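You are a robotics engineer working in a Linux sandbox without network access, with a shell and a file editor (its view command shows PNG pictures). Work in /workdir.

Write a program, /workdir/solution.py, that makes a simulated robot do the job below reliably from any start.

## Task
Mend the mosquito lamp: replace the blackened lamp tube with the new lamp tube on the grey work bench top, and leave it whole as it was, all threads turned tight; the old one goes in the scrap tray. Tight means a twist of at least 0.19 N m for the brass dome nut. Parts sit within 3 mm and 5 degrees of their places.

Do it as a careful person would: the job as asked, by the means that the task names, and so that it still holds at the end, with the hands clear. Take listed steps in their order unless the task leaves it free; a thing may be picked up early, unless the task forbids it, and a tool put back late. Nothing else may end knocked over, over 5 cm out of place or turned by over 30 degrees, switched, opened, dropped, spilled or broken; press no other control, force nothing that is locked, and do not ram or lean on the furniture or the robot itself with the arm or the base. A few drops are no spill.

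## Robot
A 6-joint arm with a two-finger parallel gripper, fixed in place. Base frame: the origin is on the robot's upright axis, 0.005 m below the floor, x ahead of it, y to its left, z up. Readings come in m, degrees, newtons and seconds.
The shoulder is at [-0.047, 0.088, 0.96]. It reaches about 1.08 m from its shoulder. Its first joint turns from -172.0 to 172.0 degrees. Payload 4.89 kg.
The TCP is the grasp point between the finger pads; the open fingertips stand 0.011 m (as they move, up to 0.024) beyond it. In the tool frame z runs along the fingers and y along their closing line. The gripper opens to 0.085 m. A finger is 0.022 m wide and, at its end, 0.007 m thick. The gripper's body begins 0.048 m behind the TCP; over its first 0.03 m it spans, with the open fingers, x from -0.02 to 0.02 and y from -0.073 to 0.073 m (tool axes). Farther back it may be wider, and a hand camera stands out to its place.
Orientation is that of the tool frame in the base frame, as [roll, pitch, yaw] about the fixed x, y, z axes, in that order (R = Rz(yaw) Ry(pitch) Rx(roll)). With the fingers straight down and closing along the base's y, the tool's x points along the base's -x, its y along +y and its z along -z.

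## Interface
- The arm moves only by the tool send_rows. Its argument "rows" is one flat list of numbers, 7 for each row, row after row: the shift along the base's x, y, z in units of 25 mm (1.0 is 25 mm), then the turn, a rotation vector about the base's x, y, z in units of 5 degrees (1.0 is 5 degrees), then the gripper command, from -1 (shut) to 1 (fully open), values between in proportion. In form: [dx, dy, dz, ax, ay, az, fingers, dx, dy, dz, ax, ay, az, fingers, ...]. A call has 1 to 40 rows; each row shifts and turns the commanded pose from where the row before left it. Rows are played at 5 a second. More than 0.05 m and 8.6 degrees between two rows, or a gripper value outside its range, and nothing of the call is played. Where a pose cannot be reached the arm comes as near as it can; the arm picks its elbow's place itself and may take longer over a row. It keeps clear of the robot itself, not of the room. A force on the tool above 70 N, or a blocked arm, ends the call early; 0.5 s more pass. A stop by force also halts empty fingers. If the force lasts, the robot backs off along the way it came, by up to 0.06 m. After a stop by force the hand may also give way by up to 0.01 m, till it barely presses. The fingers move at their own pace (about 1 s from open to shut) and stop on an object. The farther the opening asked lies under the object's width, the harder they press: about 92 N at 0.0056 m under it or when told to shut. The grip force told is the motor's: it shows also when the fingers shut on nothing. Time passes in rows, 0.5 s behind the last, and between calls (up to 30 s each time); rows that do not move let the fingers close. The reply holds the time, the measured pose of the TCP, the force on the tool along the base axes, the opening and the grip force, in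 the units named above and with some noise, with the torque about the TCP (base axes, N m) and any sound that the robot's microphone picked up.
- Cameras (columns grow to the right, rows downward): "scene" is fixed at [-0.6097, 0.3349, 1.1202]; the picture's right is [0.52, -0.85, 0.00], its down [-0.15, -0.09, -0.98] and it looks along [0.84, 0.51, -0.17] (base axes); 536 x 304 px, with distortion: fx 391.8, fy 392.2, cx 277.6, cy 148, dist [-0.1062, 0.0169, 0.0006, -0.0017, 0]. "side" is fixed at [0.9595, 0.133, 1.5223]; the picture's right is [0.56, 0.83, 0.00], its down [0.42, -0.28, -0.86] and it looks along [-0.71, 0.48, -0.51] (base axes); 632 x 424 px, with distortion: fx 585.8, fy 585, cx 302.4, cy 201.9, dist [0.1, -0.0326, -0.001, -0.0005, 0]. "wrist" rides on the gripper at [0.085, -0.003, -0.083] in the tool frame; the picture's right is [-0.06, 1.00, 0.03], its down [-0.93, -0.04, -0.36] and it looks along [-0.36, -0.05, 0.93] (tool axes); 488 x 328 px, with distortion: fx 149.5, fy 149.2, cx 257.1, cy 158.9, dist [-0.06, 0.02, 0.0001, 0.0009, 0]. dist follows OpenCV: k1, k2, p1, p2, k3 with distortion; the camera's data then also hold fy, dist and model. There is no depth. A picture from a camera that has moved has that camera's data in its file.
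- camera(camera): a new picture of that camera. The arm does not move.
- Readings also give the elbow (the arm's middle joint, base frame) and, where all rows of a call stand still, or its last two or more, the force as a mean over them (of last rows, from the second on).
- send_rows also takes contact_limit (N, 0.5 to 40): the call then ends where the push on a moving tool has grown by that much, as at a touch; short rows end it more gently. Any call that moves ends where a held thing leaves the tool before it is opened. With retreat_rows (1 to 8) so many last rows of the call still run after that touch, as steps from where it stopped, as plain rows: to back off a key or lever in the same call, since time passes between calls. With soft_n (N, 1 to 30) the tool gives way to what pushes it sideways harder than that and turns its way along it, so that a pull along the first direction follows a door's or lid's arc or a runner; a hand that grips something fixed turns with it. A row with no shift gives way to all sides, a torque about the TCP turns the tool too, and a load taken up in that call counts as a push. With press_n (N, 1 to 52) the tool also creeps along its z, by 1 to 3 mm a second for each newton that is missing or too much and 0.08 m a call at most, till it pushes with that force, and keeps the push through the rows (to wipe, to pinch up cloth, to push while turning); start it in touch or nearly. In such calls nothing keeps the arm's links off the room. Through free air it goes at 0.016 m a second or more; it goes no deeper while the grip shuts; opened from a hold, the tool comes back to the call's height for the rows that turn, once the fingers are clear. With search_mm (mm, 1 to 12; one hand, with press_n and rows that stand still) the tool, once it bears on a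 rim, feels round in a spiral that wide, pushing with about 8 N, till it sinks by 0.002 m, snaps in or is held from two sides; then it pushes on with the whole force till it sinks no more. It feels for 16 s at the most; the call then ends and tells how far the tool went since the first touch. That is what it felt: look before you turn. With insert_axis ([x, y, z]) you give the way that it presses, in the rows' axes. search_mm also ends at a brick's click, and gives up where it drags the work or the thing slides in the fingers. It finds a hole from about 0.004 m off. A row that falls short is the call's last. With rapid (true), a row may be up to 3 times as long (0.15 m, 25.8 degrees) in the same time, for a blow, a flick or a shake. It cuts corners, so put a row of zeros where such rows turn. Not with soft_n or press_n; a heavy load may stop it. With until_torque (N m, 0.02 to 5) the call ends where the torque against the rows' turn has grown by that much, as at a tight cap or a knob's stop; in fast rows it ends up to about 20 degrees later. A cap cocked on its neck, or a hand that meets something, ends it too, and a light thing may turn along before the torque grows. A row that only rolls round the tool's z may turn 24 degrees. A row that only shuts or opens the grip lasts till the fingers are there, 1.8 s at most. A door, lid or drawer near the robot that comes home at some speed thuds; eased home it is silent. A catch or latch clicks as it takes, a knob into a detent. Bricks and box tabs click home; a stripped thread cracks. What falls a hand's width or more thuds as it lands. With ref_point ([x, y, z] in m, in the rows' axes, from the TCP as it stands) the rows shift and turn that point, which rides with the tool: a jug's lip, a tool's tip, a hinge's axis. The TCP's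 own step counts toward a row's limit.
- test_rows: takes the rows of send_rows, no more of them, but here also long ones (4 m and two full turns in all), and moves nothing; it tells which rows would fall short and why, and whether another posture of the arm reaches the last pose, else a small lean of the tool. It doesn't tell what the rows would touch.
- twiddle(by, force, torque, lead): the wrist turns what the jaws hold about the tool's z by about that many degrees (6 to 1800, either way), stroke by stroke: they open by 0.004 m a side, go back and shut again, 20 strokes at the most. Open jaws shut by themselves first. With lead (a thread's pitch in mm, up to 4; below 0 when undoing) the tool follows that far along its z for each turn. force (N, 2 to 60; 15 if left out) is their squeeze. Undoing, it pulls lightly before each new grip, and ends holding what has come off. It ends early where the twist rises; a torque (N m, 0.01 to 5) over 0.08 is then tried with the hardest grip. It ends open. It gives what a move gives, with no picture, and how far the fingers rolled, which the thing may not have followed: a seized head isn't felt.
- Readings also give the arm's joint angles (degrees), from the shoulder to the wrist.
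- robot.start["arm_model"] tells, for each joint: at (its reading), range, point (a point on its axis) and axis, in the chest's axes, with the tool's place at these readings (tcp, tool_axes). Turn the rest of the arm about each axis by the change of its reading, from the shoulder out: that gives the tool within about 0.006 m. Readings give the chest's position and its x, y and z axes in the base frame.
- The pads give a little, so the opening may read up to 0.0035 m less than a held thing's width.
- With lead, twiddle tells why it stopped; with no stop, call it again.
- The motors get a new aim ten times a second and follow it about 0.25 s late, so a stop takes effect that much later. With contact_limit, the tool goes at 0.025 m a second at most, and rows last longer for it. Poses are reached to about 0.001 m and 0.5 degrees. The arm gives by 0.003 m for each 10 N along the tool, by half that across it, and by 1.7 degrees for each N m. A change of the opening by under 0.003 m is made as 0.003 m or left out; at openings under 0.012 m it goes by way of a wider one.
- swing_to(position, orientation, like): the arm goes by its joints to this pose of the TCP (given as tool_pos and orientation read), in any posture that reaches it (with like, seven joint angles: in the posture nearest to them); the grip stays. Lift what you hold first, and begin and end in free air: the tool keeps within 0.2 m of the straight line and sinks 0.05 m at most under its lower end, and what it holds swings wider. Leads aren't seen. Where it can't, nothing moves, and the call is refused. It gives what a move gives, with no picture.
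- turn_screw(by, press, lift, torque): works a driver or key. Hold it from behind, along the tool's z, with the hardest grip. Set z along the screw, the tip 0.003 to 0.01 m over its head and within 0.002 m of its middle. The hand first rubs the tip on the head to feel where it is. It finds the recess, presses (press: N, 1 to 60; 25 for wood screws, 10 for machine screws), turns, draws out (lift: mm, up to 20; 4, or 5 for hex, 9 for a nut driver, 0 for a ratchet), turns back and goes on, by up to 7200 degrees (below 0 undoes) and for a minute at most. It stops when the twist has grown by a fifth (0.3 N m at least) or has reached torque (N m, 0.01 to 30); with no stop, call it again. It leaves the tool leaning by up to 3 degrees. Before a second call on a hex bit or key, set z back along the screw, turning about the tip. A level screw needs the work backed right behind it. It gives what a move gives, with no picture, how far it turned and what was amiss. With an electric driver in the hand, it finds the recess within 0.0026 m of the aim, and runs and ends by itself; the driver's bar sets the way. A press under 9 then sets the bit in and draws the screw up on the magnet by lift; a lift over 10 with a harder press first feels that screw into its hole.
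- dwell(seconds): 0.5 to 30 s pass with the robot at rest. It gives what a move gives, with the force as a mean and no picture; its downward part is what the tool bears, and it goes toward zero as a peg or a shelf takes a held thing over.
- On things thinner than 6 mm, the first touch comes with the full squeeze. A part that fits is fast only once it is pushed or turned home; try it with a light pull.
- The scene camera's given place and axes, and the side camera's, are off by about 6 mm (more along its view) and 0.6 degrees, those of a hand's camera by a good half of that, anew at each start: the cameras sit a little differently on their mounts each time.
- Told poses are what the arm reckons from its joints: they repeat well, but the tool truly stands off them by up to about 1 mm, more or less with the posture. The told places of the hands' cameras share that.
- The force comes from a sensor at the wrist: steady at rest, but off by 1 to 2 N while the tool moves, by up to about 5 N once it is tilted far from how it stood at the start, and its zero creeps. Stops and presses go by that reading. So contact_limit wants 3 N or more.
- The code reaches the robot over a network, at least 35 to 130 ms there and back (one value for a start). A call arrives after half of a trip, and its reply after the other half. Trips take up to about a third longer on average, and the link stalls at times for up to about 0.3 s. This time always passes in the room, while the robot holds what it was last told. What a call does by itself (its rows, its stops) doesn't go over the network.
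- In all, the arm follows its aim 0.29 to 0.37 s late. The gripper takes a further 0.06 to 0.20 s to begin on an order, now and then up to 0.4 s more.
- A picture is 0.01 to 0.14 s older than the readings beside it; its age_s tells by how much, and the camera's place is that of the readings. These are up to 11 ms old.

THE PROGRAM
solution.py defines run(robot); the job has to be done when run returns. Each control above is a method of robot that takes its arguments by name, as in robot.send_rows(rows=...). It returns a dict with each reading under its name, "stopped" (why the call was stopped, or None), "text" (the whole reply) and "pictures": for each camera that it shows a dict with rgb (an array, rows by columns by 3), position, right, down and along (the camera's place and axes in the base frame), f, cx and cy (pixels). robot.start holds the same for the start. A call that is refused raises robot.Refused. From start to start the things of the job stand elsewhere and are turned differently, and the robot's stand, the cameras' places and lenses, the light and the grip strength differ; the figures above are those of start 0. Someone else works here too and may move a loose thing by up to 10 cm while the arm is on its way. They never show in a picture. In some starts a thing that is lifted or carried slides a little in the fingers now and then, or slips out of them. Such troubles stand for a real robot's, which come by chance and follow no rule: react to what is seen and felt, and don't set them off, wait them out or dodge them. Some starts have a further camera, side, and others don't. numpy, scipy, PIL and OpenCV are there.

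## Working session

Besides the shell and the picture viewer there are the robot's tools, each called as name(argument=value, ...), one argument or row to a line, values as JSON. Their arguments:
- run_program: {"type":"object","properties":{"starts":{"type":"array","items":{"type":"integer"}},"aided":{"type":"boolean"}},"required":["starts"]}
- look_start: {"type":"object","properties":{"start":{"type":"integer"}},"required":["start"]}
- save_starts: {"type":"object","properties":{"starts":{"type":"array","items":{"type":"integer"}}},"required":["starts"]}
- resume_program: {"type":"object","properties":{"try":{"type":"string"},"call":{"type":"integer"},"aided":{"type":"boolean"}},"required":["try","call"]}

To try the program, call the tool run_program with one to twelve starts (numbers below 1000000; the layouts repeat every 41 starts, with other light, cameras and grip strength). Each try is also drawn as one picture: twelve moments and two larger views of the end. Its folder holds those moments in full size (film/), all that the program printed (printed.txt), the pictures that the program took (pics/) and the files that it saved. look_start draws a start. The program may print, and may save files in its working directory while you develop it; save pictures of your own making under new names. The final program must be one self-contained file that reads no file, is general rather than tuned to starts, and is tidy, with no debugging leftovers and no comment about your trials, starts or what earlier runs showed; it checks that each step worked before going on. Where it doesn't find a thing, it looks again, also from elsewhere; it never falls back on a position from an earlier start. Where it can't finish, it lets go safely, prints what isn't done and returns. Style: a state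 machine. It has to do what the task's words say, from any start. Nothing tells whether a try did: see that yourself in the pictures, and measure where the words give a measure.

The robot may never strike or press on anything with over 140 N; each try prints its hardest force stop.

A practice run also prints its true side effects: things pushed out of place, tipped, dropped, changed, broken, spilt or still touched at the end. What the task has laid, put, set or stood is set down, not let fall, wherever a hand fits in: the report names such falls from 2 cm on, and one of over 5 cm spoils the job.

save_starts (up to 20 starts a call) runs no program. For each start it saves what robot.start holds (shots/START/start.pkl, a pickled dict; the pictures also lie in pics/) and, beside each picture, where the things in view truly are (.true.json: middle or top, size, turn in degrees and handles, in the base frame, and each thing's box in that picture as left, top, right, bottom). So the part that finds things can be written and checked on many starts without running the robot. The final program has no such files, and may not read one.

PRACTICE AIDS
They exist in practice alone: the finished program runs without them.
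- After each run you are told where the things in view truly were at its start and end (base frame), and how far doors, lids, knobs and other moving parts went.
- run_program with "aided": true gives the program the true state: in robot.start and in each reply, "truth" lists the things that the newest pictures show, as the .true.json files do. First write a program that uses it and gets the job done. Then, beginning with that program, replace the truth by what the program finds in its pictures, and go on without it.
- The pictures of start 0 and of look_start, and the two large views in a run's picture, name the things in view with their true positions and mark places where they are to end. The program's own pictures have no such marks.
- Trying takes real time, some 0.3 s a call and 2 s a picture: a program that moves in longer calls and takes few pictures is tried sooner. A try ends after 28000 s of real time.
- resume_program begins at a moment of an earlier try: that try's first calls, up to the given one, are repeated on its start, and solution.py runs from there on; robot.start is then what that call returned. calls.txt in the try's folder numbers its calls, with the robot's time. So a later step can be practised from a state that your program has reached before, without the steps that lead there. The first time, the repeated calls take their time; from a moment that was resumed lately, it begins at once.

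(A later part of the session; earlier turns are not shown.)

```bash
cd /workdir; ls; ls runs | tail -15; cat d.sh; wc -l src/*.py
```

```text
c1.pkl
c2.pkl
cal.pkl
d.sh
dev.py
dev2.py
dev3.py
dev4.py
e1.py
e10.py
e11.py
e12.py
e13.py
e14.py
e2.py
e3.py
e30.py
e4.py
e5.py
e6.py
e7.py
e8.py
e9.py
ed.py
lib0.py
mk.sh
mont.py
o1.txt
o2.txt
ov.py
pics
runs
s2.py
shots
show.py
solution.py
src
src_bak_024
src_bak_032
src_bak_039
src_bak_043
st.py
start0
summ.py
t1.py
t10.py
t11.py
t12.py
t13.py
t14.py
t14b.py
t15.py
t16.py
t17.py
t18.py
t2.py
t20.py
t21.py
t22.py
t23.py
t24.py
t3.py
t30.py
t31.py
t32.py
t33.py
t34.py
t35.py
t36.py
t4.py
t40.py
t40s.py
t41.py
t42.py
t43.py
t44.py
t45.py
t46.py
t47.py
t48.py
t5.py
t6.py
t7.py
t8.py
t9.py
tl.py
v
x.sh
xhead.py
042_start251
042_start252
042_start270
043_start173
043_start287
043_start288
043_start289
043_start290
043_start291
043_start292
043_start293
043_start294
043_start295
043_start296
043_start297
#!/bin/sh
# d.sh RUN [grep -v pattern]
cut -c1-190 runs/$1/dev.txt | sed 's/the force on the tool changed by as much as was.*//; s/stopped in row/r/' | grep -v "${2:-XXXX}"
   92 src/a_head.py
  174 src/b_arm.py
  100 src/c_shapes.py
   90 src/d_things.py
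  122 src/e_view.py
  131 src/f_fit.py
  159 src/g_search.py
  217 src/h_scene.py
  278 src/i_hand.py
  367 src/j_job.py
 1730 total
```

```bash
cd /workdir; ./d.sh 043_start297 | tail -150
```

```text
   0.0 #0 STATE find_lamp
  38.4 #20   found 0.71/0.75@0 0.52/0.77@34 0.44/0.00@514 0.42/0.70@32 ERR[2.7 3.7 -2.9] yaw -0.5 tilt 0.0/0
  38.4 #20 STATE measure_lamp
  73.8 #30   confirm lamp base pic 14 0.69 0.69/0.69@0 0.34/0.73@31 d [0.1 -0.5] 0.0 ERR[-0.4 -0.4 -0.7] yaw -0.3 tilt 0.0/0
  76.7 #32       stop r 28: 
  82.8 #32     touch True None
  84.1 #33   lamp ERR[-0.5 0.0 -0.7] yaw -0.3 tilt 0.0/0 scale 0.948 [2.8 -2.4 -1.7] [0.2 -0.0 -0.0]
  84.1 #33 STATE survey_bench
  92.2 #37   recognise scrap tray pic 16 2 0.79/0.88@0 0.55/0.69@21 0.52/0.74@21 0.43/0.46@16 ERR[1.1 -1.3 0.1] yaw -0.2 tilt 0.0/0
 103.2 #41   recognise new tube pic 18 2 0.70/0.89@0 0.39/0.71@1 0.34/0.37@142 0.31/0.37@145 ERR[-0.8 -0.6 -0.4] yaw 0.1 tilt 0.0/0
 103.2 #41 STATE remove_nut
 109.1 #43   confirm lamp base pic 19 0.69 0.70/0.67@0 0.38/0.68@29 d [0.2 -0.2] -0.4 ERR[-0.3 -0.2 -0.7] yaw -0.7 tilt 0.0/0
 227.5 #107       stop r 4: 
 229.7 #108     comes_off False
 252.9 #120     comes_off True
 252.9 #120   wrench undo None rise 6.0 axis 0.3 0.3 0.1 0.4 0.0 0.3 0.1 0.1 0.1 0.2 0.3 0.0 0.0 0.1 0.3 0.1 [-0.19  0.32 -1.08] 25.6 ERR[-0.3 -0.6 -0.7] yaw -0.7 tilt 0.0/0
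 258.6 #122   study dome nut pic 20 0.63 0.65 0.65 0.32 0.32 0.31 0.31 0.33 ERR[-0.3 -0.7 -0.9] yaw 0.0 tilt 0.2/0 
 266.4 #124       stop r 22: 
 271.4 #124     touch True bottom 0.7
 276.8 #127   confirm dome nut pic 21 0.61 0.61/0.52@0 d [-0.0 0.3] 0.0 ERR[-0.5 -0.4 -0.6] yaw 0.0 tilt 0.0/0
 276.8 #127 STATE remove_roof
 276.8 #127   take roof mark -16 pitch 0
 282.0 #130   confirm lamp base pic 22 0.65 0.65/0.89@0 0.38/0.77@29 d [-0.0 0.6] 0.5 ERR[-0.4 0.0 -0.7] yaw -0.2 tilt 0.0/0
 290.1 #134   close roof gap-w 0.1 20.5 [-0.11  0.49  0.35] j6 -30
 301.3 #139   study roof pic 23 0.56 0.65 0.65 0.65 0.29 0.23 0.20 0.25 ERR[-0.7 -0.1 -0.3] yaw -0.2 tilt 0.2/0 
 309.2 #141       stop r 21: 
 314.0 #141     touch True bottom 0.7
 319.2 #144   confirm roof pic 24 0.77 0.77/0.99@0 0.41/0.76@17 d [-0.9 0.0] 0.3 ERR[-2.3 0.1 -1.0] yaw 0.3 tilt 0.0/0
 319.2 #144 STATE remove_cage
 319.2 #144   take cage mark -27 pitch 0
 325.4 #147   confirm lamp base pic 25 0.67 0.67/0.63@0 0.44/0.66@28 d [-0.1 0.8] 0.2 ERR[-0.4 0.2 -0.7] yaw 0.0 tilt 0.0/0
 338.8 #154   close cage gap-w 0.1 17.1 [-0.35  0.26  1.19] j6 60
 349.5 #159   study cage pic 26 0.72 0.81 0.68 0.68 0.55 0.55 0.55 0.43 ERR[-0.3 -0.8 -0.5] yaw 0.8 tilt 0.1/0 
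 357.5 #161       stop r 23: 
 362.6 #161     touch True bottom 0.2
 367.0 #164   confirm cage pic 27 0.68 0.68/0.84@0 0.49/0.35@14 d [0.2 0.6] -0.6 ERR[-0.2 -0.1 -0.3] yaw 0.2 tilt 0.0/0
 367.0 #164 STATE tell_tubes_apart
 373.3 #168   confirm lamp base pic 29 0.70 0.70/0.53@0 0.46/0.28@33 d [0.3 0.9] -1.4 ERR[-0.0 0.2 -0.7] yaw -1.3 tilt 0.0/0
 373.3 #168     soot 1.31
 373.3 #168     soot 0.87
 373.3 #168     soot 0.15
 373.3 #168     soot 0.32
 373.3 #168 STATE scrap_old_tube
 380.6 #172   recognise scrap tray pic 31 2 0.80/0.89@0 0.57/0.69@21 0.54/0.74@22 0.43/0.51@15 ERR[0.9 -1.2 0.1] yaw -0.0 tilt 0.0/0
 380.6 #172   cover 0.00
 380.6 #172   take blackened tube mark -21 pitch 0
 387.0 #175   confirm lamp base pic 32 0.78 0.78/0.22@0 0.44/0.17@31 d [-0.6 0.3] 0.9 ERR[-1.0 -0.3 -0.7] yaw -0.4 tilt 0.0/0
 399.6 #182   close blackened tube gap-w -0.2 20.4 [-0.35  0.37  0.75] j6 58
 409.1 #186   study blackened tube pic 33 0.72 0.72 0.73 0.68 0.62 0.52 0.51 0.51 ERR[-0.4 -0.0 -0.1] yaw -0.3 tilt 25.0/25 
 409.1 #186   confirm scrap tray pic 33 0.70 0.73/0.87@0 0.52/0.84@24 d [-0.9 1.0] -0.0 ERR[0.1 -0.2 0.1] yaw -0.0 tilt 0.0/0
 418.0 #188       stop r 16: 
 421.8 #188     touch True bottom 7.4
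 432.7 #191 STATE scrap_old_tube
 439.8 #195   recognise scrap tray pic 35 2 0.78/0.88@0 0.56/0.69@21 0.53/0.70@23 0.45/0.40@17 ERR[0.2 -1.8 0.1] yaw 0.0 tilt 0.0/0
 439.8 #195   cover 0.18
 439.8 #195 STATE fit_new_tube
 449.3 #199   recognise new tube pic 37 2 0.65/0.89@0 0.45/0.73@5 0.42/0.71@2 0.41/0.69@2 ERR[-0.7 -0.6 -0.4] yaw -1.0 tilt 0.0/0
 449.3 #199   take new tube mark -0 pitch 0
 457.6 #202   confirm new tube pic 38 0.70 0.71/0.94@0 d [0.1 0.1] 1.0 ERR[-0.6 -0.5 -0.4] yaw -0.0 tilt 0.0/0
 467.0 #207   close new tube gap-w -0.2 20.9 [-0.08  0.47  0.18] j6 1
 478.1 #211   study new tube pic 39 0.74 0.76 0.76 0.68 0.52 0.52 0.50 0.49 ERR[-0.8 -0.5 -0.3] yaw -1.5 tilt 0.4/1 
 478.1 #211   confirm lamp base pic 39 0.76 0.76/0.32@0 0.58/0.34@29 d [0.2 1.2] -0.0 ERR[-0.2 0.6 -0.7] yaw -0.4 tilt 0.0/0
 486.4 #214   study new tube pic 40 0.64 0.63 0.64 0.48 0.48 0.45 0.45 0.41 ERR[-1.4 -0.2 -0.4] yaw 0.9 tilt 0.2/0 
 491.4 #219       stop r 8: 
 493.4 #219     touch True bottom 31.7 seat [0.5 0.7 12.7]
 495.7 #220     press [-0.28 -0.33  3.48] [0.5 0.8 12.7]
 512.6 #221     search [-0.24  0.15  3.47] [-1.4 -1.1 11.4]
 520.0 #225   study new tube pic 41 0.63 0.77 0.71 0.70 0.67 0.51 0.51 0.51 ERR[-1.6 -0.4 -0.8] yaw -0.9 tilt 0.2/3 
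 520.0 #225   confirm lamp base pic 41 0.72 0.74/0.30@0 0.58/0.28@30 d [0.2 1.4] -0.0 ERR[-0.2 0.8 -0.7] yaw -0.5 tilt 0.0/0
 528.3 #228   study new tube pic 42 0.52 0.65 0.62 0.57 0.51 0.45 0.44 0.43 ERR[-2.3 -0.3 -0.4] yaw -0.0 tilt 0.2/3 
 532.1 #232       stop r 9: 
 534.4 #232     touch True bottom 30.7 seat [-0.0 0.2 11.7]
 536.7 #233     press [-0.56  0.8   3.79] [-0.0 0.1 11.7]
 553.6 #234     search [-0.81  1.49  3.65] [-5.8 -2.0 10.0]
 555.8 #235     press [-1.6   3.51  3.79] [-5.9 -1.9 10.0]
 572.7 #236     search [-1.31  1.41  3.56] [-5.7 -1.2 8.0]
 575.0 #237     press [-1.02  0.83  3.95] [-5.6 -1.0 7.9]
 575.0 #238       stop r 8: the held thing left the tool; the commanded pose is  [-0.4, 0.8, -0.3] z 0.1153 
 579.2 #238     search [-1.02  0.83  3.43] [-4.0 -1.9 4.3]
 579.2 #238 PRINT fit_new_tube: the new tube slipped out
 579.2 #238 STATE recover
 591.5 #245   recognise new tube pic 44 2 0.50/0.41@0 0.49/0.31@8 0.42/0.85@11 0.41/0.55@7 NONE
 606.5 #257   recognise new tube pic 50 6 0.49/0.70@0 0.48/0.71@3 0.47/0.68@10 0.46/0.76@7 NONE
 626.8 #269   recognise new tube pic 56 6 0.51/0.76@0 0.47/0.67@20 0.47/0.62@7 0.46/0.52@10 ERR[-0.7 -0.9 -30.4] yaw 4.0 tilt 0.0/9
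 637.5 #273   recognise new tube pic 58 2 0.50/0.40@0 0.47/0.57@4 0.44/0.70@10 0.43/0.75@10 NONE
 637.5 #273 PRINT fit_new_tube: the new tube is not to be found
 637.5 #273 STATE recover
 649.5 #280   recognise lamp base pic 60 2 0.81/0.29@0 0.43/0.34@28 0.39/0.39@27 0.34/0.35@28 ERR[-0.5 -0.2 -0.7] yaw -0.3 tilt 0.0/0
 649.5 #280 STATE fit_new_tube
 657.2 #284   recognise new tube pic 62 2 0.49/0.53@0 0.43/0.81@6 0.42/0.74@6 0.39/0.72@12 NONE
 674.5 #296   recognise new tube pic 68 6 0.51/0.72@0 0.48/0.76@4 0.46/0.64@8 0.45/0.66@1 ERR[-0.5 -0.4 -30.4] yaw 17.4 tilt 0.0/9
 683.1 #300   recognise new tube pic 70 2 0.45/0.82@0 0.44/0.82@2 0.40/0.67@8 0.37/0.72@19 ERR[-2.7 -0.3 -30.4] yaw 14.6 tilt 0.0/9
 683.1 #300   take new tube mark -37 pitch -15
 691.0 #303   confirm new tube pic 71 0.27 0.51/0.26@0 0.51/0.18@6 FAILED ERR[-2.7 -0.3 -30.4] yaw 14.6 tilt 0.0/9
 691.0 #303 PRINT fit_new_tube: the new tube is not where it was
 691.0 #303 STATE recover
 705.3 #310   recognise lamp base pic 73 2 0.79/0.32@0 0.42/0.35@28 0.40/0.40@28 0.34/0.44@27 ERR[-0.4 -0.1 -0.7] yaw -0.3 tilt 0.0/0
 705.3 #310 STATE fit_new_tube
 713.0 #314   recognise new tube pic 75 2 0.46/0.80@0 0.46/0.78@7 0.41/0.83@3 0.40/0.72@19 ERR[-2.6 -0.6 -30.4] yaw 10.7 tilt 0.0/9
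 713.0 #314   take new tube mark -32 pitch -15
 720.8 #317   confirm new tube pic 76 0.34 0.52/0.09@0 0.50/0.26@6 FAILED ERR[-2.6 -0.6 -30.4] yaw 10.7 tilt 0.0/9
 720.8 #317 PRINT fit_new_tube: the new tube is not where it was
 720.8 #317 STATE recover
 734.8 #324   recognise lamp base pic 78 2 0.80/0.28@0 0.43/0.35@29 0.40/0.39@28 0.34/0.43@27 ERR[-0.4 0.0 -0.7] yaw -0.3 tilt 0.0/0
 734.8 #324 STATE fit_new_tube
 742.5 #328   recognise new tube pic 80 2 0.52/0.80@0 0.46/0.80@13 0.44/0.76@8 0.43/0.84@9 NONE
 759.8 #340   recognise new tube pic 86 6 0.50/0.74@0 0.46/0.68@5 0.44/0.74@5 0.43/0.70@5 ERR[-2.1 -0.2 -30.4] yaw 19.1 tilt 0.0/9
 770.4 #344   recognise new tube pic 88 2 0.54/0.83@0 0.47/0.90@9 0.43/0.80@10 0.42/0.82@9 NONE
 790.1 #356   recognise new tube pic 94 6 0.51/0.75@0 0.48/0.71@20 0.48/0.76@3 0.48/0.56@9 ERR[-1.5 0.5 -30.4] yaw 13.8 tilt 0.0/9
 800.2 #360   recognise new tube pic 96 2 0.51/0.79@0 0.46/0.76@10 0.46/0.86@9 0.41/0.78@8 NONE
 800.2 #360 PRINT fit_new_tube: the new tube is not to be found
 800.2 #360 STATE recover
 812.3 #367   recognise lamp base pic 98 2 0.79/0.29@0 0.44/0.35@31 0.39/0.39@28 0.34/0.35@29 ERR[-0.6 -0.1 -0.7] yaw -0.3 tilt 0.0/0
 812.3 #367 STATE fit_new_tube
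 820.1 #371   recognise new tube pic 100 2 0.49/0.83@0 0.45/0.83@9 0.44/0.83@9 0.37/0.74@7 NONE
 837.3 #383   recognise new tube pic 106 6 0.50/0.76@0 0.49/0.76@2 0.47/0.64@19 0.45/0.66@7 ERR[-2.2 0.0 -30.4] yaw 24.2 tilt 0.0/9
 847.9 #387   recognise new tube pic 108 2 0.51/0.81@0 0.47/0.83@8 0.44/0.49@6 0.40/0.84@9 NONE
 867.6 #399   recognise new tube pic 114 6 0.51/0.62@0 0.51/0.76@5 0.47/0.73@19 0.47/0.77@4 NONE
 867.6 #399 PRINT fit_new_tube: the new tube is not to be found
 867.6 #399 STATE give_up
 867.6 #399 PRINT Not done: the new tube is not on the lamp; the cage is not on the lamp; the roof is not on the lamp; the dome nut is not on the lamp; the dome nut is not tightened
 872.5 #403 END [('p base', [0.03, 0.697, 0.809], 22.0, 0), ('p tube', [0.05, 0.703, 0.809], -70.0, 9), ('p tube', [0.01, 0.689, 0.797], 22.0, 0), ('p cage', [-0.075, 0.794, 0.785], 89.0, 0)
```

```bash
cd /workdir; cat src/a_head.py src/b_arm.py src/c_shapes.py src/d_things.py
```

```text
"""Mend the mosquito lamp: take off nut, roof and cage, swap the blackened tube, build it up again."""
from collections import Counter
from dataclasses import dataclass, field, replace
from functools import lru_cache

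import cv2
import numpy as np
from scipy import ndimage
from scipy.spatial import ConvexHull
from scipy.spatial.transform import Rotation

UP = np.array([0.0, 0.0, 1.0])


class Trouble(Exception):
    """A step did not work."""


def heading(degrees):
    return np.array([np.cos(np.radians(degrees)), np.sin(np.radians(degrees)), 0.0])


def bearing(vector):
    return float(np.degrees(np.arctan2(vector[1], vector[0])))


def wrap(degrees, period=360.0):
    return (degrees + period / 2) % period - period / 2


def turn(vector):
    """Rotation matrix of a rotation vector in degrees."""
    return cv2.Rodrigues(np.radians(np.asarray(vector, float)))[0]


def turn_vector(matrix):
    return Rotation.from_matrix(matrix).as_rotvec(degrees=True)


def unit(vector):
    return vector / np.maximum(np.linalg.norm(vector, axis=-1, keepdims=True), 1e-12)


def flat(vector):
    return np.array([vector[0], vector[1], 0.0])


def span(vector):
    """Length of a vector's level part."""
    return float(np.hypot(vector[0], vector[1]))


@dataclass
class Pose:
    p: np.ndarray
    R: np.ndarray

    def __matmul__(self, other):
        return Pose(self.p + self.R @ other.p, self.R @ other.R)

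    def inverse(self):
        return Pose(-self.R.T @ self.p, self.R.T)

    def apply(self, points):
        return np.asarray(points, float) @ self.R.T + self.p

    def shifted(self, by):
        return Pose(self.p + by, self.R)

    def turned(self, vector, about):
        rotation = turn(vector)
        return Pose(about + rotation @ (self.p - about), rotation @ self.R)

    def at_height(self, z):
        return Pose(flat(self.p) + z * UP, self.R)

    @property
    def yaw(self):
        return bearing(self.R[:, 0])

    @property
    def tilt(self):
        return float(np.degrees(np.arccos(np.clip(self.R[2, 2], -1, 1))))


def upright(position, yaw):
    return Pose(np.array(position, float), turn(yaw * UP))


def downward(position, yaw, pitch=0.0):
    """Tool pose with the fingers down and the camera toward yaw; pitch above 0 raises the camera."""
    return Pose(np.array(position, float), turn(yaw * UP) @ turn([180, 0, 0]) @ turn([0, pitch, 0]))


# ---------------------------------------------------------------- the arm

class Reach:
    """Closed-form reach of the arm, from the joint model given at the start."""

    SPARE = 0.01

    def __init__(self, start):
        model = start["arm_model"]
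        point = np.array(model["point"]) + np.array(start["chest position"])
        axis = np.array(model["axis"])
        tcp = np.array(model["tcp"]) + np.array(start["chest position"])
        self.shoulder = point[0]
        self.hand = float((tcp - point[5]) @ axis[6])
        wrist = tcp - self.hand * axis[6]
        self.aside = float((wrist - point[0]) @ axis[1])
        self.ahead = abs(float((wrist - point[4]) @ axis[5]))
        links = np.diff(point[[1, 3, 4]], axis=0)
        self.length = float(np.linalg.norm(np.cross(links, axis[1]), axis=1).sum())
        self.roll_limit = min(abs(limit) for limit in model["range"][6])

    def outward(self, position):
        """Bearing of the arm's plane when the wrist is at this position."""
        offset = position - self.shoulder
        return bearing(offset) - np.degrees(np.arcsin(min(1.0, self.aside / max(span(offset), 1e-6))))

    def posture(self, pose):
        """The reach to spare (m) and the last joint's angle (degrees) at a tool pose."""
        wrist = pose.p - self.hand * pose.R[:, 2]
        across = heading(self.outward(wrist) + 90)
        out = unit(np.cross(pose.R[:, 2], across))
        stretch = np.linalg.norm(np.cross(wrist - self.ahead * out - self.shoulder, across))
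        roll = np.degrees(np.arctan2(np.cross(-out, pose.R[:, 0]) @ pose.R[:, 2], -out @ pose.R[:, 0]))
        return min(self.length - stretch, stretch - 0.28), float(roll)

    def allows(self, pose):
        slack, roll = self.posture(pose)
        return slack >= self.SPARE + 0.002 and abs(roll) <= self.roll_limit - 12

    def radius(self, z):
        """How far from the shoulder the tool reaches with ease at a height, its fingers down."""
        level = np.sqrt((self.length - 2 * self.SPARE) ** 2 - (z + self.hand - self.shoulder[2]) ** 2)
        return float(np.hypot(level + self.ahead, self.aside))

    def pulled_in(self, pose):
        """The nearest pose toward the robot that is within reach."""
        offset = flat(pose.p - self.shoulder)
        return pose.shifted(min(0.0, self.radius(pose.p[2]) - span(offset)) * unit(offset))

    def leaned(self, pose, pivot):
        """The pose, leaned toward the robot about a point of the tool as far as the reach needs it."""
        point = pose.apply(pivot)
        axis = np.cross(UP, unit(flat(self.shoulder - point)))
        leaning = (pose.turned(angle * axis, point) for angle in np.arange(0, 40, 0.5))
        return next((choice for choice in leaning if self.posture(choice)[0] >= self.SPARE), pose)


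class Arm:
    """Moves the tool to poses and keeps track of the commanded one."""

    FULL_GAP = 0.085
    GIVE = np.array([0.00015, 0.00015, 0.0003])

    def __init__(self, robot):
        self.robot = robot
        self.reading = robot.start
        self.reach = Reach(robot.start)
        self.aim = self.pose
        self.opening = self.gap
        self.pivot = np.zeros(3)

    @property
    def pose(self):
        angles = Rotation.from_euler("xyz", self.reading["orientation"], degrees=True)
        return Pose(np.array(self.reading["tool_pos"]), angles.as_matrix())

    @property
    def gap(self):
        return self.reading["finger_gap"]

    @property
    def squeeze(self):
        return self.reading["grasp_force"]

    @property
    def force(self):
        return np.array(self.reading.get("mean force", self.reading["contact_force"]))

    @property
    def twist(self):
        return self.reading["torque"][2]

    def facing_out(self, position):
        """The tool yaw that has the camera on the robot's side and the last joint in mid range."""
        return self.reach.outward(position) + 180

    def _split(self, pose):
        """A tool orientation as a lean and a yaw that is unwrapped to suit the last joint."""
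        axis = np.cross(-UP, pose.R[:, 2])
        lean = unit(axis) * np.degrees(np.arctan2(np.linalg.norm(axis), -pose.R[2, 2]))
        middle = self.facing_out(pose.p - self.reach.hand * pose.R[:, 2]) - self.reach.posture(pose)[1]
        return lean, middle + wrap(bearing((turn(-lean) @ pose.R)[:, 0]) - middle)

    def _between(self, first, last, step, swing):
        (lean0, yaw0), (lean1, yaw1) = self._split(first), self._split(last)
        angle = np.linalg.norm(lean1 - lean0) + abs(yaw1 - yaw0)
        count = int(np.ceil(max(1, np.linalg.norm(last.p - first.p) / step, angle / swing) - 1e-6))
        return [Pose(first.p + k * (last.p - first.p),
                     turn(lean0 + k * (lean1 - lean0)) @ downward(UP, yaw0 + k * (yaw1 - yaw0)).R)
                for k in np.arange(1, count + 1) / count]

    def _play(self, poses, **options):
        """Sends a row for each pose. Returns why the arm stopped, or None."""
        fingers = float(np.clip(2 * self.opening / self.FULL_GAP - 1, -1, 1))
        for begin in range(0, len(poses), 40):
            rows, last = [], self.aim
            for pose in poses[begin:begin + 40]:
                rows += [*((pose.p - last.p) / 0.025), *(turn_vector(pose.R @ last.R.T) / 5), fingers]
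                last = pose
            self.reading = self.robot.send_rows(rows=[float(value) for value in rows], **options)
            self.aim = last
            if self.reading["stopped"]:
                break
        self._track()
        return self.reading["stopped"]

    def _track(self):
        """Corrects the idea of the commanded pose where the robot has changed it by itself."""
        pose = self.pose
        if self.reading["stopped"]:
            self.aim = pose.shifted(-self.GIVE * self.force)
        elif np.linalg.norm(self.force) < 1.5 + 5 * span(pose.R[:, 2]):
            miss, twist = pose.p - self.aim.p, turn_vector(pose.R @ self.aim.R.T)
            self.aim = Pose(self.aim.p + miss - 0.9 * np.clip(miss, -0.001, 0.001),
                            turn(twist - 0.9 * np.clip(twist, -0.5, 0.5)) @ self.aim.R)

    def move(self, *goals, step=0.03, swing=8.0, rest=0, **options):
        """Goes through the goals in straight lines. Returns why the arm stopped, or None."""
        poses = [self.aim]
        for first, last in zip((self.aim,) + goals, goals):
            for pose in self._between(first, last, step, swing):
                poses += self._between(poses[-1], self.reach.leaned(pose, self.pivot), 1.5 * step, 8.2)
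        return self._play(poses[1:] + poses[-1:] * rest, **options)

    def nudge(self, by, **options):
        return self.move(self.aim.shifted(by), **options)

    def settle(self, goal):
        """Goes to a nearby pose and trims away what the pivot misses it by."""
        self.move(goal, step=0.005, rest=1)
        for _ in range(3):
            miss = flat(goal.apply(self.pivot) - self.pose.apply(self.pivot))
            if span(miss) > 0.0004:
                self.nudge(0.8 * miss, rest=1)

    def roll(self, degrees, swing, **options):
        """Turns the tool about its own axis, anticlockwise as seen from above."""
        count = int(np.ceil(abs(degrees) / swing))
        return self._play([Pose(self.aim.p, self.aim.R @ turn(-degrees * (k + 1) / count * UP))
                           for k in range(count)], **options)

    def press(self, **options):
        """Presses lightly downward, and goes on as far as that takes the tool."""
        self._play([self.aim] * 8, press_n=4, insert_axis=[0.0, 0.0, -1.0], **options)
        self.aim = self.pose.shifted(-self.GIVE * self.force)

    def fingers(self, opening):
        self.opening = float(np.clip(opening, 0.0, self.FULL_GAP))
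        self.wait()

    def wait(self):
        self._play([self.aim] * 2)


# ---------------------------------------------------------------- shapes

class Solid:
    """A convex piece of a thing, with points strewn along its edges."""

    def __init__(self, corners, spacing=0.003):
        self.corners = np.array(corners, float)
        hull = ConvexHull(self.corners)
        self.planes = np.unique(hull.equations.round(7), axis=0)
        self.middle = self.corners.mean(axis=0)
        self.radius = np.linalg.norm(self.corners - self.middle, axis=1).max()
        rows = []
        for face, neighbours in enumerate(hull.neighbors):
            for corner, other in enumerate(neighbours):
                normals = hull.equations[[face, other], :3]
                if other > face and normals[0] @ normals[1] < 0.9999:
                    first, last = self.corners[np.delete(hull.simplices[face], corner)]
                    length = np.linalg.norm(last - first)
                    count = max(1, round(length / spacing))
                    rows += [[*(first + (k + 0.5) / count * (last - first)), *((last - first) / count),
                              *normals.ravel()] for k in range(count)]
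        self.points, self.steps, self.left, self.right = np.hsplit(np.array(rows), 4)
        self.sharp = np.sum(self.left * self.right, axis=1) < 0.4

    def edges(self, eye):
        """Points, directions and weights of the outline and the creases that face an eye."""
        sight = eye - self.points
        left, right = np.sum(sight * self.left, axis=1) > 0, np.sum(sight * self.right, axis=1) > 0
        weight = (left != right) + 0.4 * (left & right & self.sharp)
        return self.points[weight > 0], self.steps[weight > 0], weight[weight > 0]

    def distance(self, points):
        return (points @ self.planes[:, :3].T + self.planes[:, 3]).max(axis=1)

    def hides(self, eye, points, margin):
        """Which of the points lie behind this solid when it is grown by a margin."""
        sight = points - eye
        near = np.linalg.norm(np.cross(unit(sight), self.middle - eye), axis=1) < self.radius + 2 * abs(margin)
        height = self.planes[:, :3] @ eye + self.planes[:, 3] - margin
        slope = sight[near] @ self.planes[:, :3].T + 1e-12
        crossing = -height / slope
        enter = np.where(slope < 0, crossing, 0).max(axis=1, initial=0)
        near[near] = enter < np.where(slope > 0, crossing, 1).min(axis=1, initial=1)
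        return near


def block(x, y, z):
    return Solid([(a, b, c) for a in x for b in y for c in z])


def either(half):
    return -half, half


def lathe(profile, x=0.0, y=0.0, sides=20):
    """A round solid from its (radius, height) pairs."""
    return Solid([radius * heading(angle) + (x, y, z) for radius, z in profile
                  for angle in np.linspace(0, 360, sides, endpoint=False)])


def slab(half_x, half_y, rounding, profile):
    """A solid with rounded corners from its (inset, height) pairs."""
    return Solid([((rounding - inset) * heading(angle) + (half_x - rounding, half_y - rounding, z)) * (a, b, 1)
                  for inset, z in profile for a in (-1, 1) for b in (-1, 1) for angle in (0, 30, 60, 90)])


def walls(half_x, half_y, thickness, heights):
    signs = [(1, 1), (-1, 1), (-1, -1), (1, -1), (1, 1)]
    return [Solid([(a * (half_x - inset), b * (half_y - inset), z)
                   for a, b in signs[k:k + 2] for inset in (0, thickness) for z in heights]) for k in range(4)]


def fingertip(gap):
    """How far the fingertips stand beyond the TCP at an opening."""
    return float(np.interp(gap, [0.0, 0.027, 0.045, 0.055, 0.07, 0.085], [0.024, 0.0236, 0.0217, 0.02, 0.0163, 0.011]))


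@lru_cache
def gripper(gap):
    """The gripper's convex pieces in the tool frame."""
    tip, pad = fingertip(gap), gap / 2
    knuckle = tip - 0.038
    finger = [(0.011, pad, tip), (0.011, pad + 0.007, tip), (0.011, pad, knuckle), (0.011, pad + 0.016, knuckle)]
    links = [(0.014, pad, knuckle), (0.014, pad + 0.016, knuckle), (0.02, pad, tip - 0.05),
             (0.014, pad + 0.032, tip - 0.055), (0.02, 0.006, -0.085), (0.014, 0.05 + pad / 3, -0.085)]
    palm = [(0.02, 0.03, -0.048), (0.036, 0.04, -0.078), (0.036, 0.04, -0.15)]
    return ([Solid([(a * x, side * y, z) for x, y, z in piece for a in (-1, 1)], spacing=1.0)
             for piece in (finger, links) for side in (-1, 1)]
            + [Solid([(a * x, b * y, z) for x, y, z in palm for a in (-1, 1) for b in (-1, 1)], spacing=1.0)])


@lru_cache
def swept_hand(gap, up):
    """The room that gripper, wrist and camera take as they come straight down; up is in the tool frame."""
    wrist = lathe([(0.059, -0.078), (0.059, -0.3)], sides=12)
    camera = block((0.03, 0.115), either(0.03), (-0.135, -0.07))
    return [Solid(np.vstack([solid.corners, solid.corners + 0.3 * np.array(up)]), spacing=1.0)
            for solid in gripper(gap) + [wrist, camera]]


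# The lamp's proportions (m); the size of the one at hand is found from the pictures.
BASE_TOP, SOCKET_TOP, SOCKET_X, ROD_TOP = 0.0195, 0.033, 0.0223, 0.1593
CAGE_HEIGHT, CAGE_HALF = 0.1093, (0.043, 0.0264)
ROOF_SEAT, ROOF_HALF, PLATE, BOSS_TOP, BOSS_WIDTH = 0.1235, (0.0565, 0.028), (0.008, 0.0095), 0.0235, 0.0312
NUT_SEAT, NUT_HEIGHT, NUT_WIDTH, THREAD, LEAD = 0.147, 0.0202, 0.0267, 0.006, 0.001
TUBE_LENGTH, TUBE_WIDTH, TUBE_THICKNESS, FOOT_HALF, FOOT_TOP = 0.0965, 0.025, 0.0117, (0.0078, 0.0157), 0.0245
TRAY_HALF, TRAY_RIM, TRAY_FLOOR = (0.065, 0.0445), 0.0285, 0.004

BASE = [slab(0.0701, 0.0488, 0.005, [(0.002, 0.0), (0.0, 0.003), (0.0, BASE_TOP - 0.003), (0.002, BASE_TOP)]),
        block(either(0.0386), either(0.0228), (BASE_TOP, SOCKET_TOP)),
        lathe([(0.0025, SOCKET_TOP), (0.0025, ROD_TOP)], sides=10)]
CAGE = walls(*CAGE_HALF, 0.0026, (0.0, CAGE_HEIGHT))
ROOF = [block(either(ROOF_HALF[0]), either(ROOF_HALF[1]), PLATE),
        lathe([(BOSS_WIDTH / 2, PLATE[1]), (BOSS_WIDTH / 2, BOSS_TOP)]),
        *(block((side * 0.0445, side * ROOF_HALF[0]), either(ROOF_HALF[1]), (0.0, PLATE[0])) for side in (-1, 1))]
NUT = [lathe([(0.0138, 0.0), (0.0138, 0.017), (0.0097, 0.0188), (0.004, NUT_HEIGHT)])]
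GLASS = [(TUBE_THICKNESS / 2, FOOT_TOP), (TUBE_THICKNESS / 2, TUBE_LENGTH - 0.0052),
         (0.005, TUBE_LENGTH - 0.0025), (0.002, TUBE_LENGTH)]
TUBE = [block(either(FOOT_HALF[0]), either(FOOT_HALF[1]), (0.0, FOOT_TOP)),
        *(lathe(GLASS, y=side * (TUBE_WIDTH - TUBE_THICKNESS) / 2, sides=14) for side in (-1, 1))]
TRAY = [slab(*TRAY_HALF, 0.01, [(0.002, 0.0), (0.0, TRAY_RIM)])]


@dataclass
class Grip:
    """A way to take a thing from above: the width between the pads, the fingertips' height, the tool's yaws."""
    width: float
    tips: float
    yaws: tuple


NUT_GRIP = Grip(NUT_WIDTH, 0.003, tuple(range(0, 360, 15)))
ROOF_GRIP = Grip(BOSS_WIDTH, PLATE[1] + 0.002, (90, 270))
ROOF_ANY_WAY = replace(ROOF_GRIP, yaws=NUT_GRIP.yaws)
CAGE_GRIP = Grip(2 * CAGE_HALF[1], CAGE_HEIGHT - 0.034, (0, 180))
TUBE_GRIP = Grip(TUBE_WIDTH, TUBE_LENGTH - 0.024, (0, 180))
TUBE_PINCH = Grip(TUBE_THICKNESS, TUBE_LENGTH - 0.024, (90, 270))


@dataclass
class Seating:
    """How a part goes into its seat: from how high, and from what height on it counts as home."""
    depth: float
    home: float


TUBE_SEATING = CAGE_SEATING = Seating(SOCKET_TOP - BASE_TOP, 0.005)
ROOF_SEATING = Seating(ROD_TOP - BASE_TOP - CAGE_HEIGHT, 0.0025)
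NUT_SEATING = Seating(ROD_TOP - NUT_SEAT - THREAD, 0.0025)


@dataclass(eq=False)
class Thing:
    name: str
    solids: list
    colour: str = None
    pose: Pose = None
    size: np.ndarray = field(default_factory=lambda: np.ones(3))

    def to_world(self, points):
        return self.pose.apply(np.asarray(points) * self.size)

    def to_own(self, points):
        return self.pose.inverse().apply(points) / self.size

    def distance(self, points):
        own = self.to_own(points)
        return np.min([solid.distance(own) for solid in self.solids], axis=0)

    def hides(self, eye, points, margin):
        eye, points = self.to_own(eye), self.to_own(points)
        return np.any([solid.hides(eye, points, margin) for solid in self.solids], axis=0)

    def at(self, pose):
        return replace(self, pose=pose)

    @property
    def corners(self):
        return self.to_world(np.vstack([solid.corners for solid in self.solids]))

    @property
    def outline(self):
        return self.to_world(np.vstack([solid.points for solid in self.solids]))

    @property
    def middle(self):
        corners = np.vstack([solid.corners for solid in self.solids])
        return self.to_world((corners.min(axis=0) + corners.max(axis=0)) / 2)
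```

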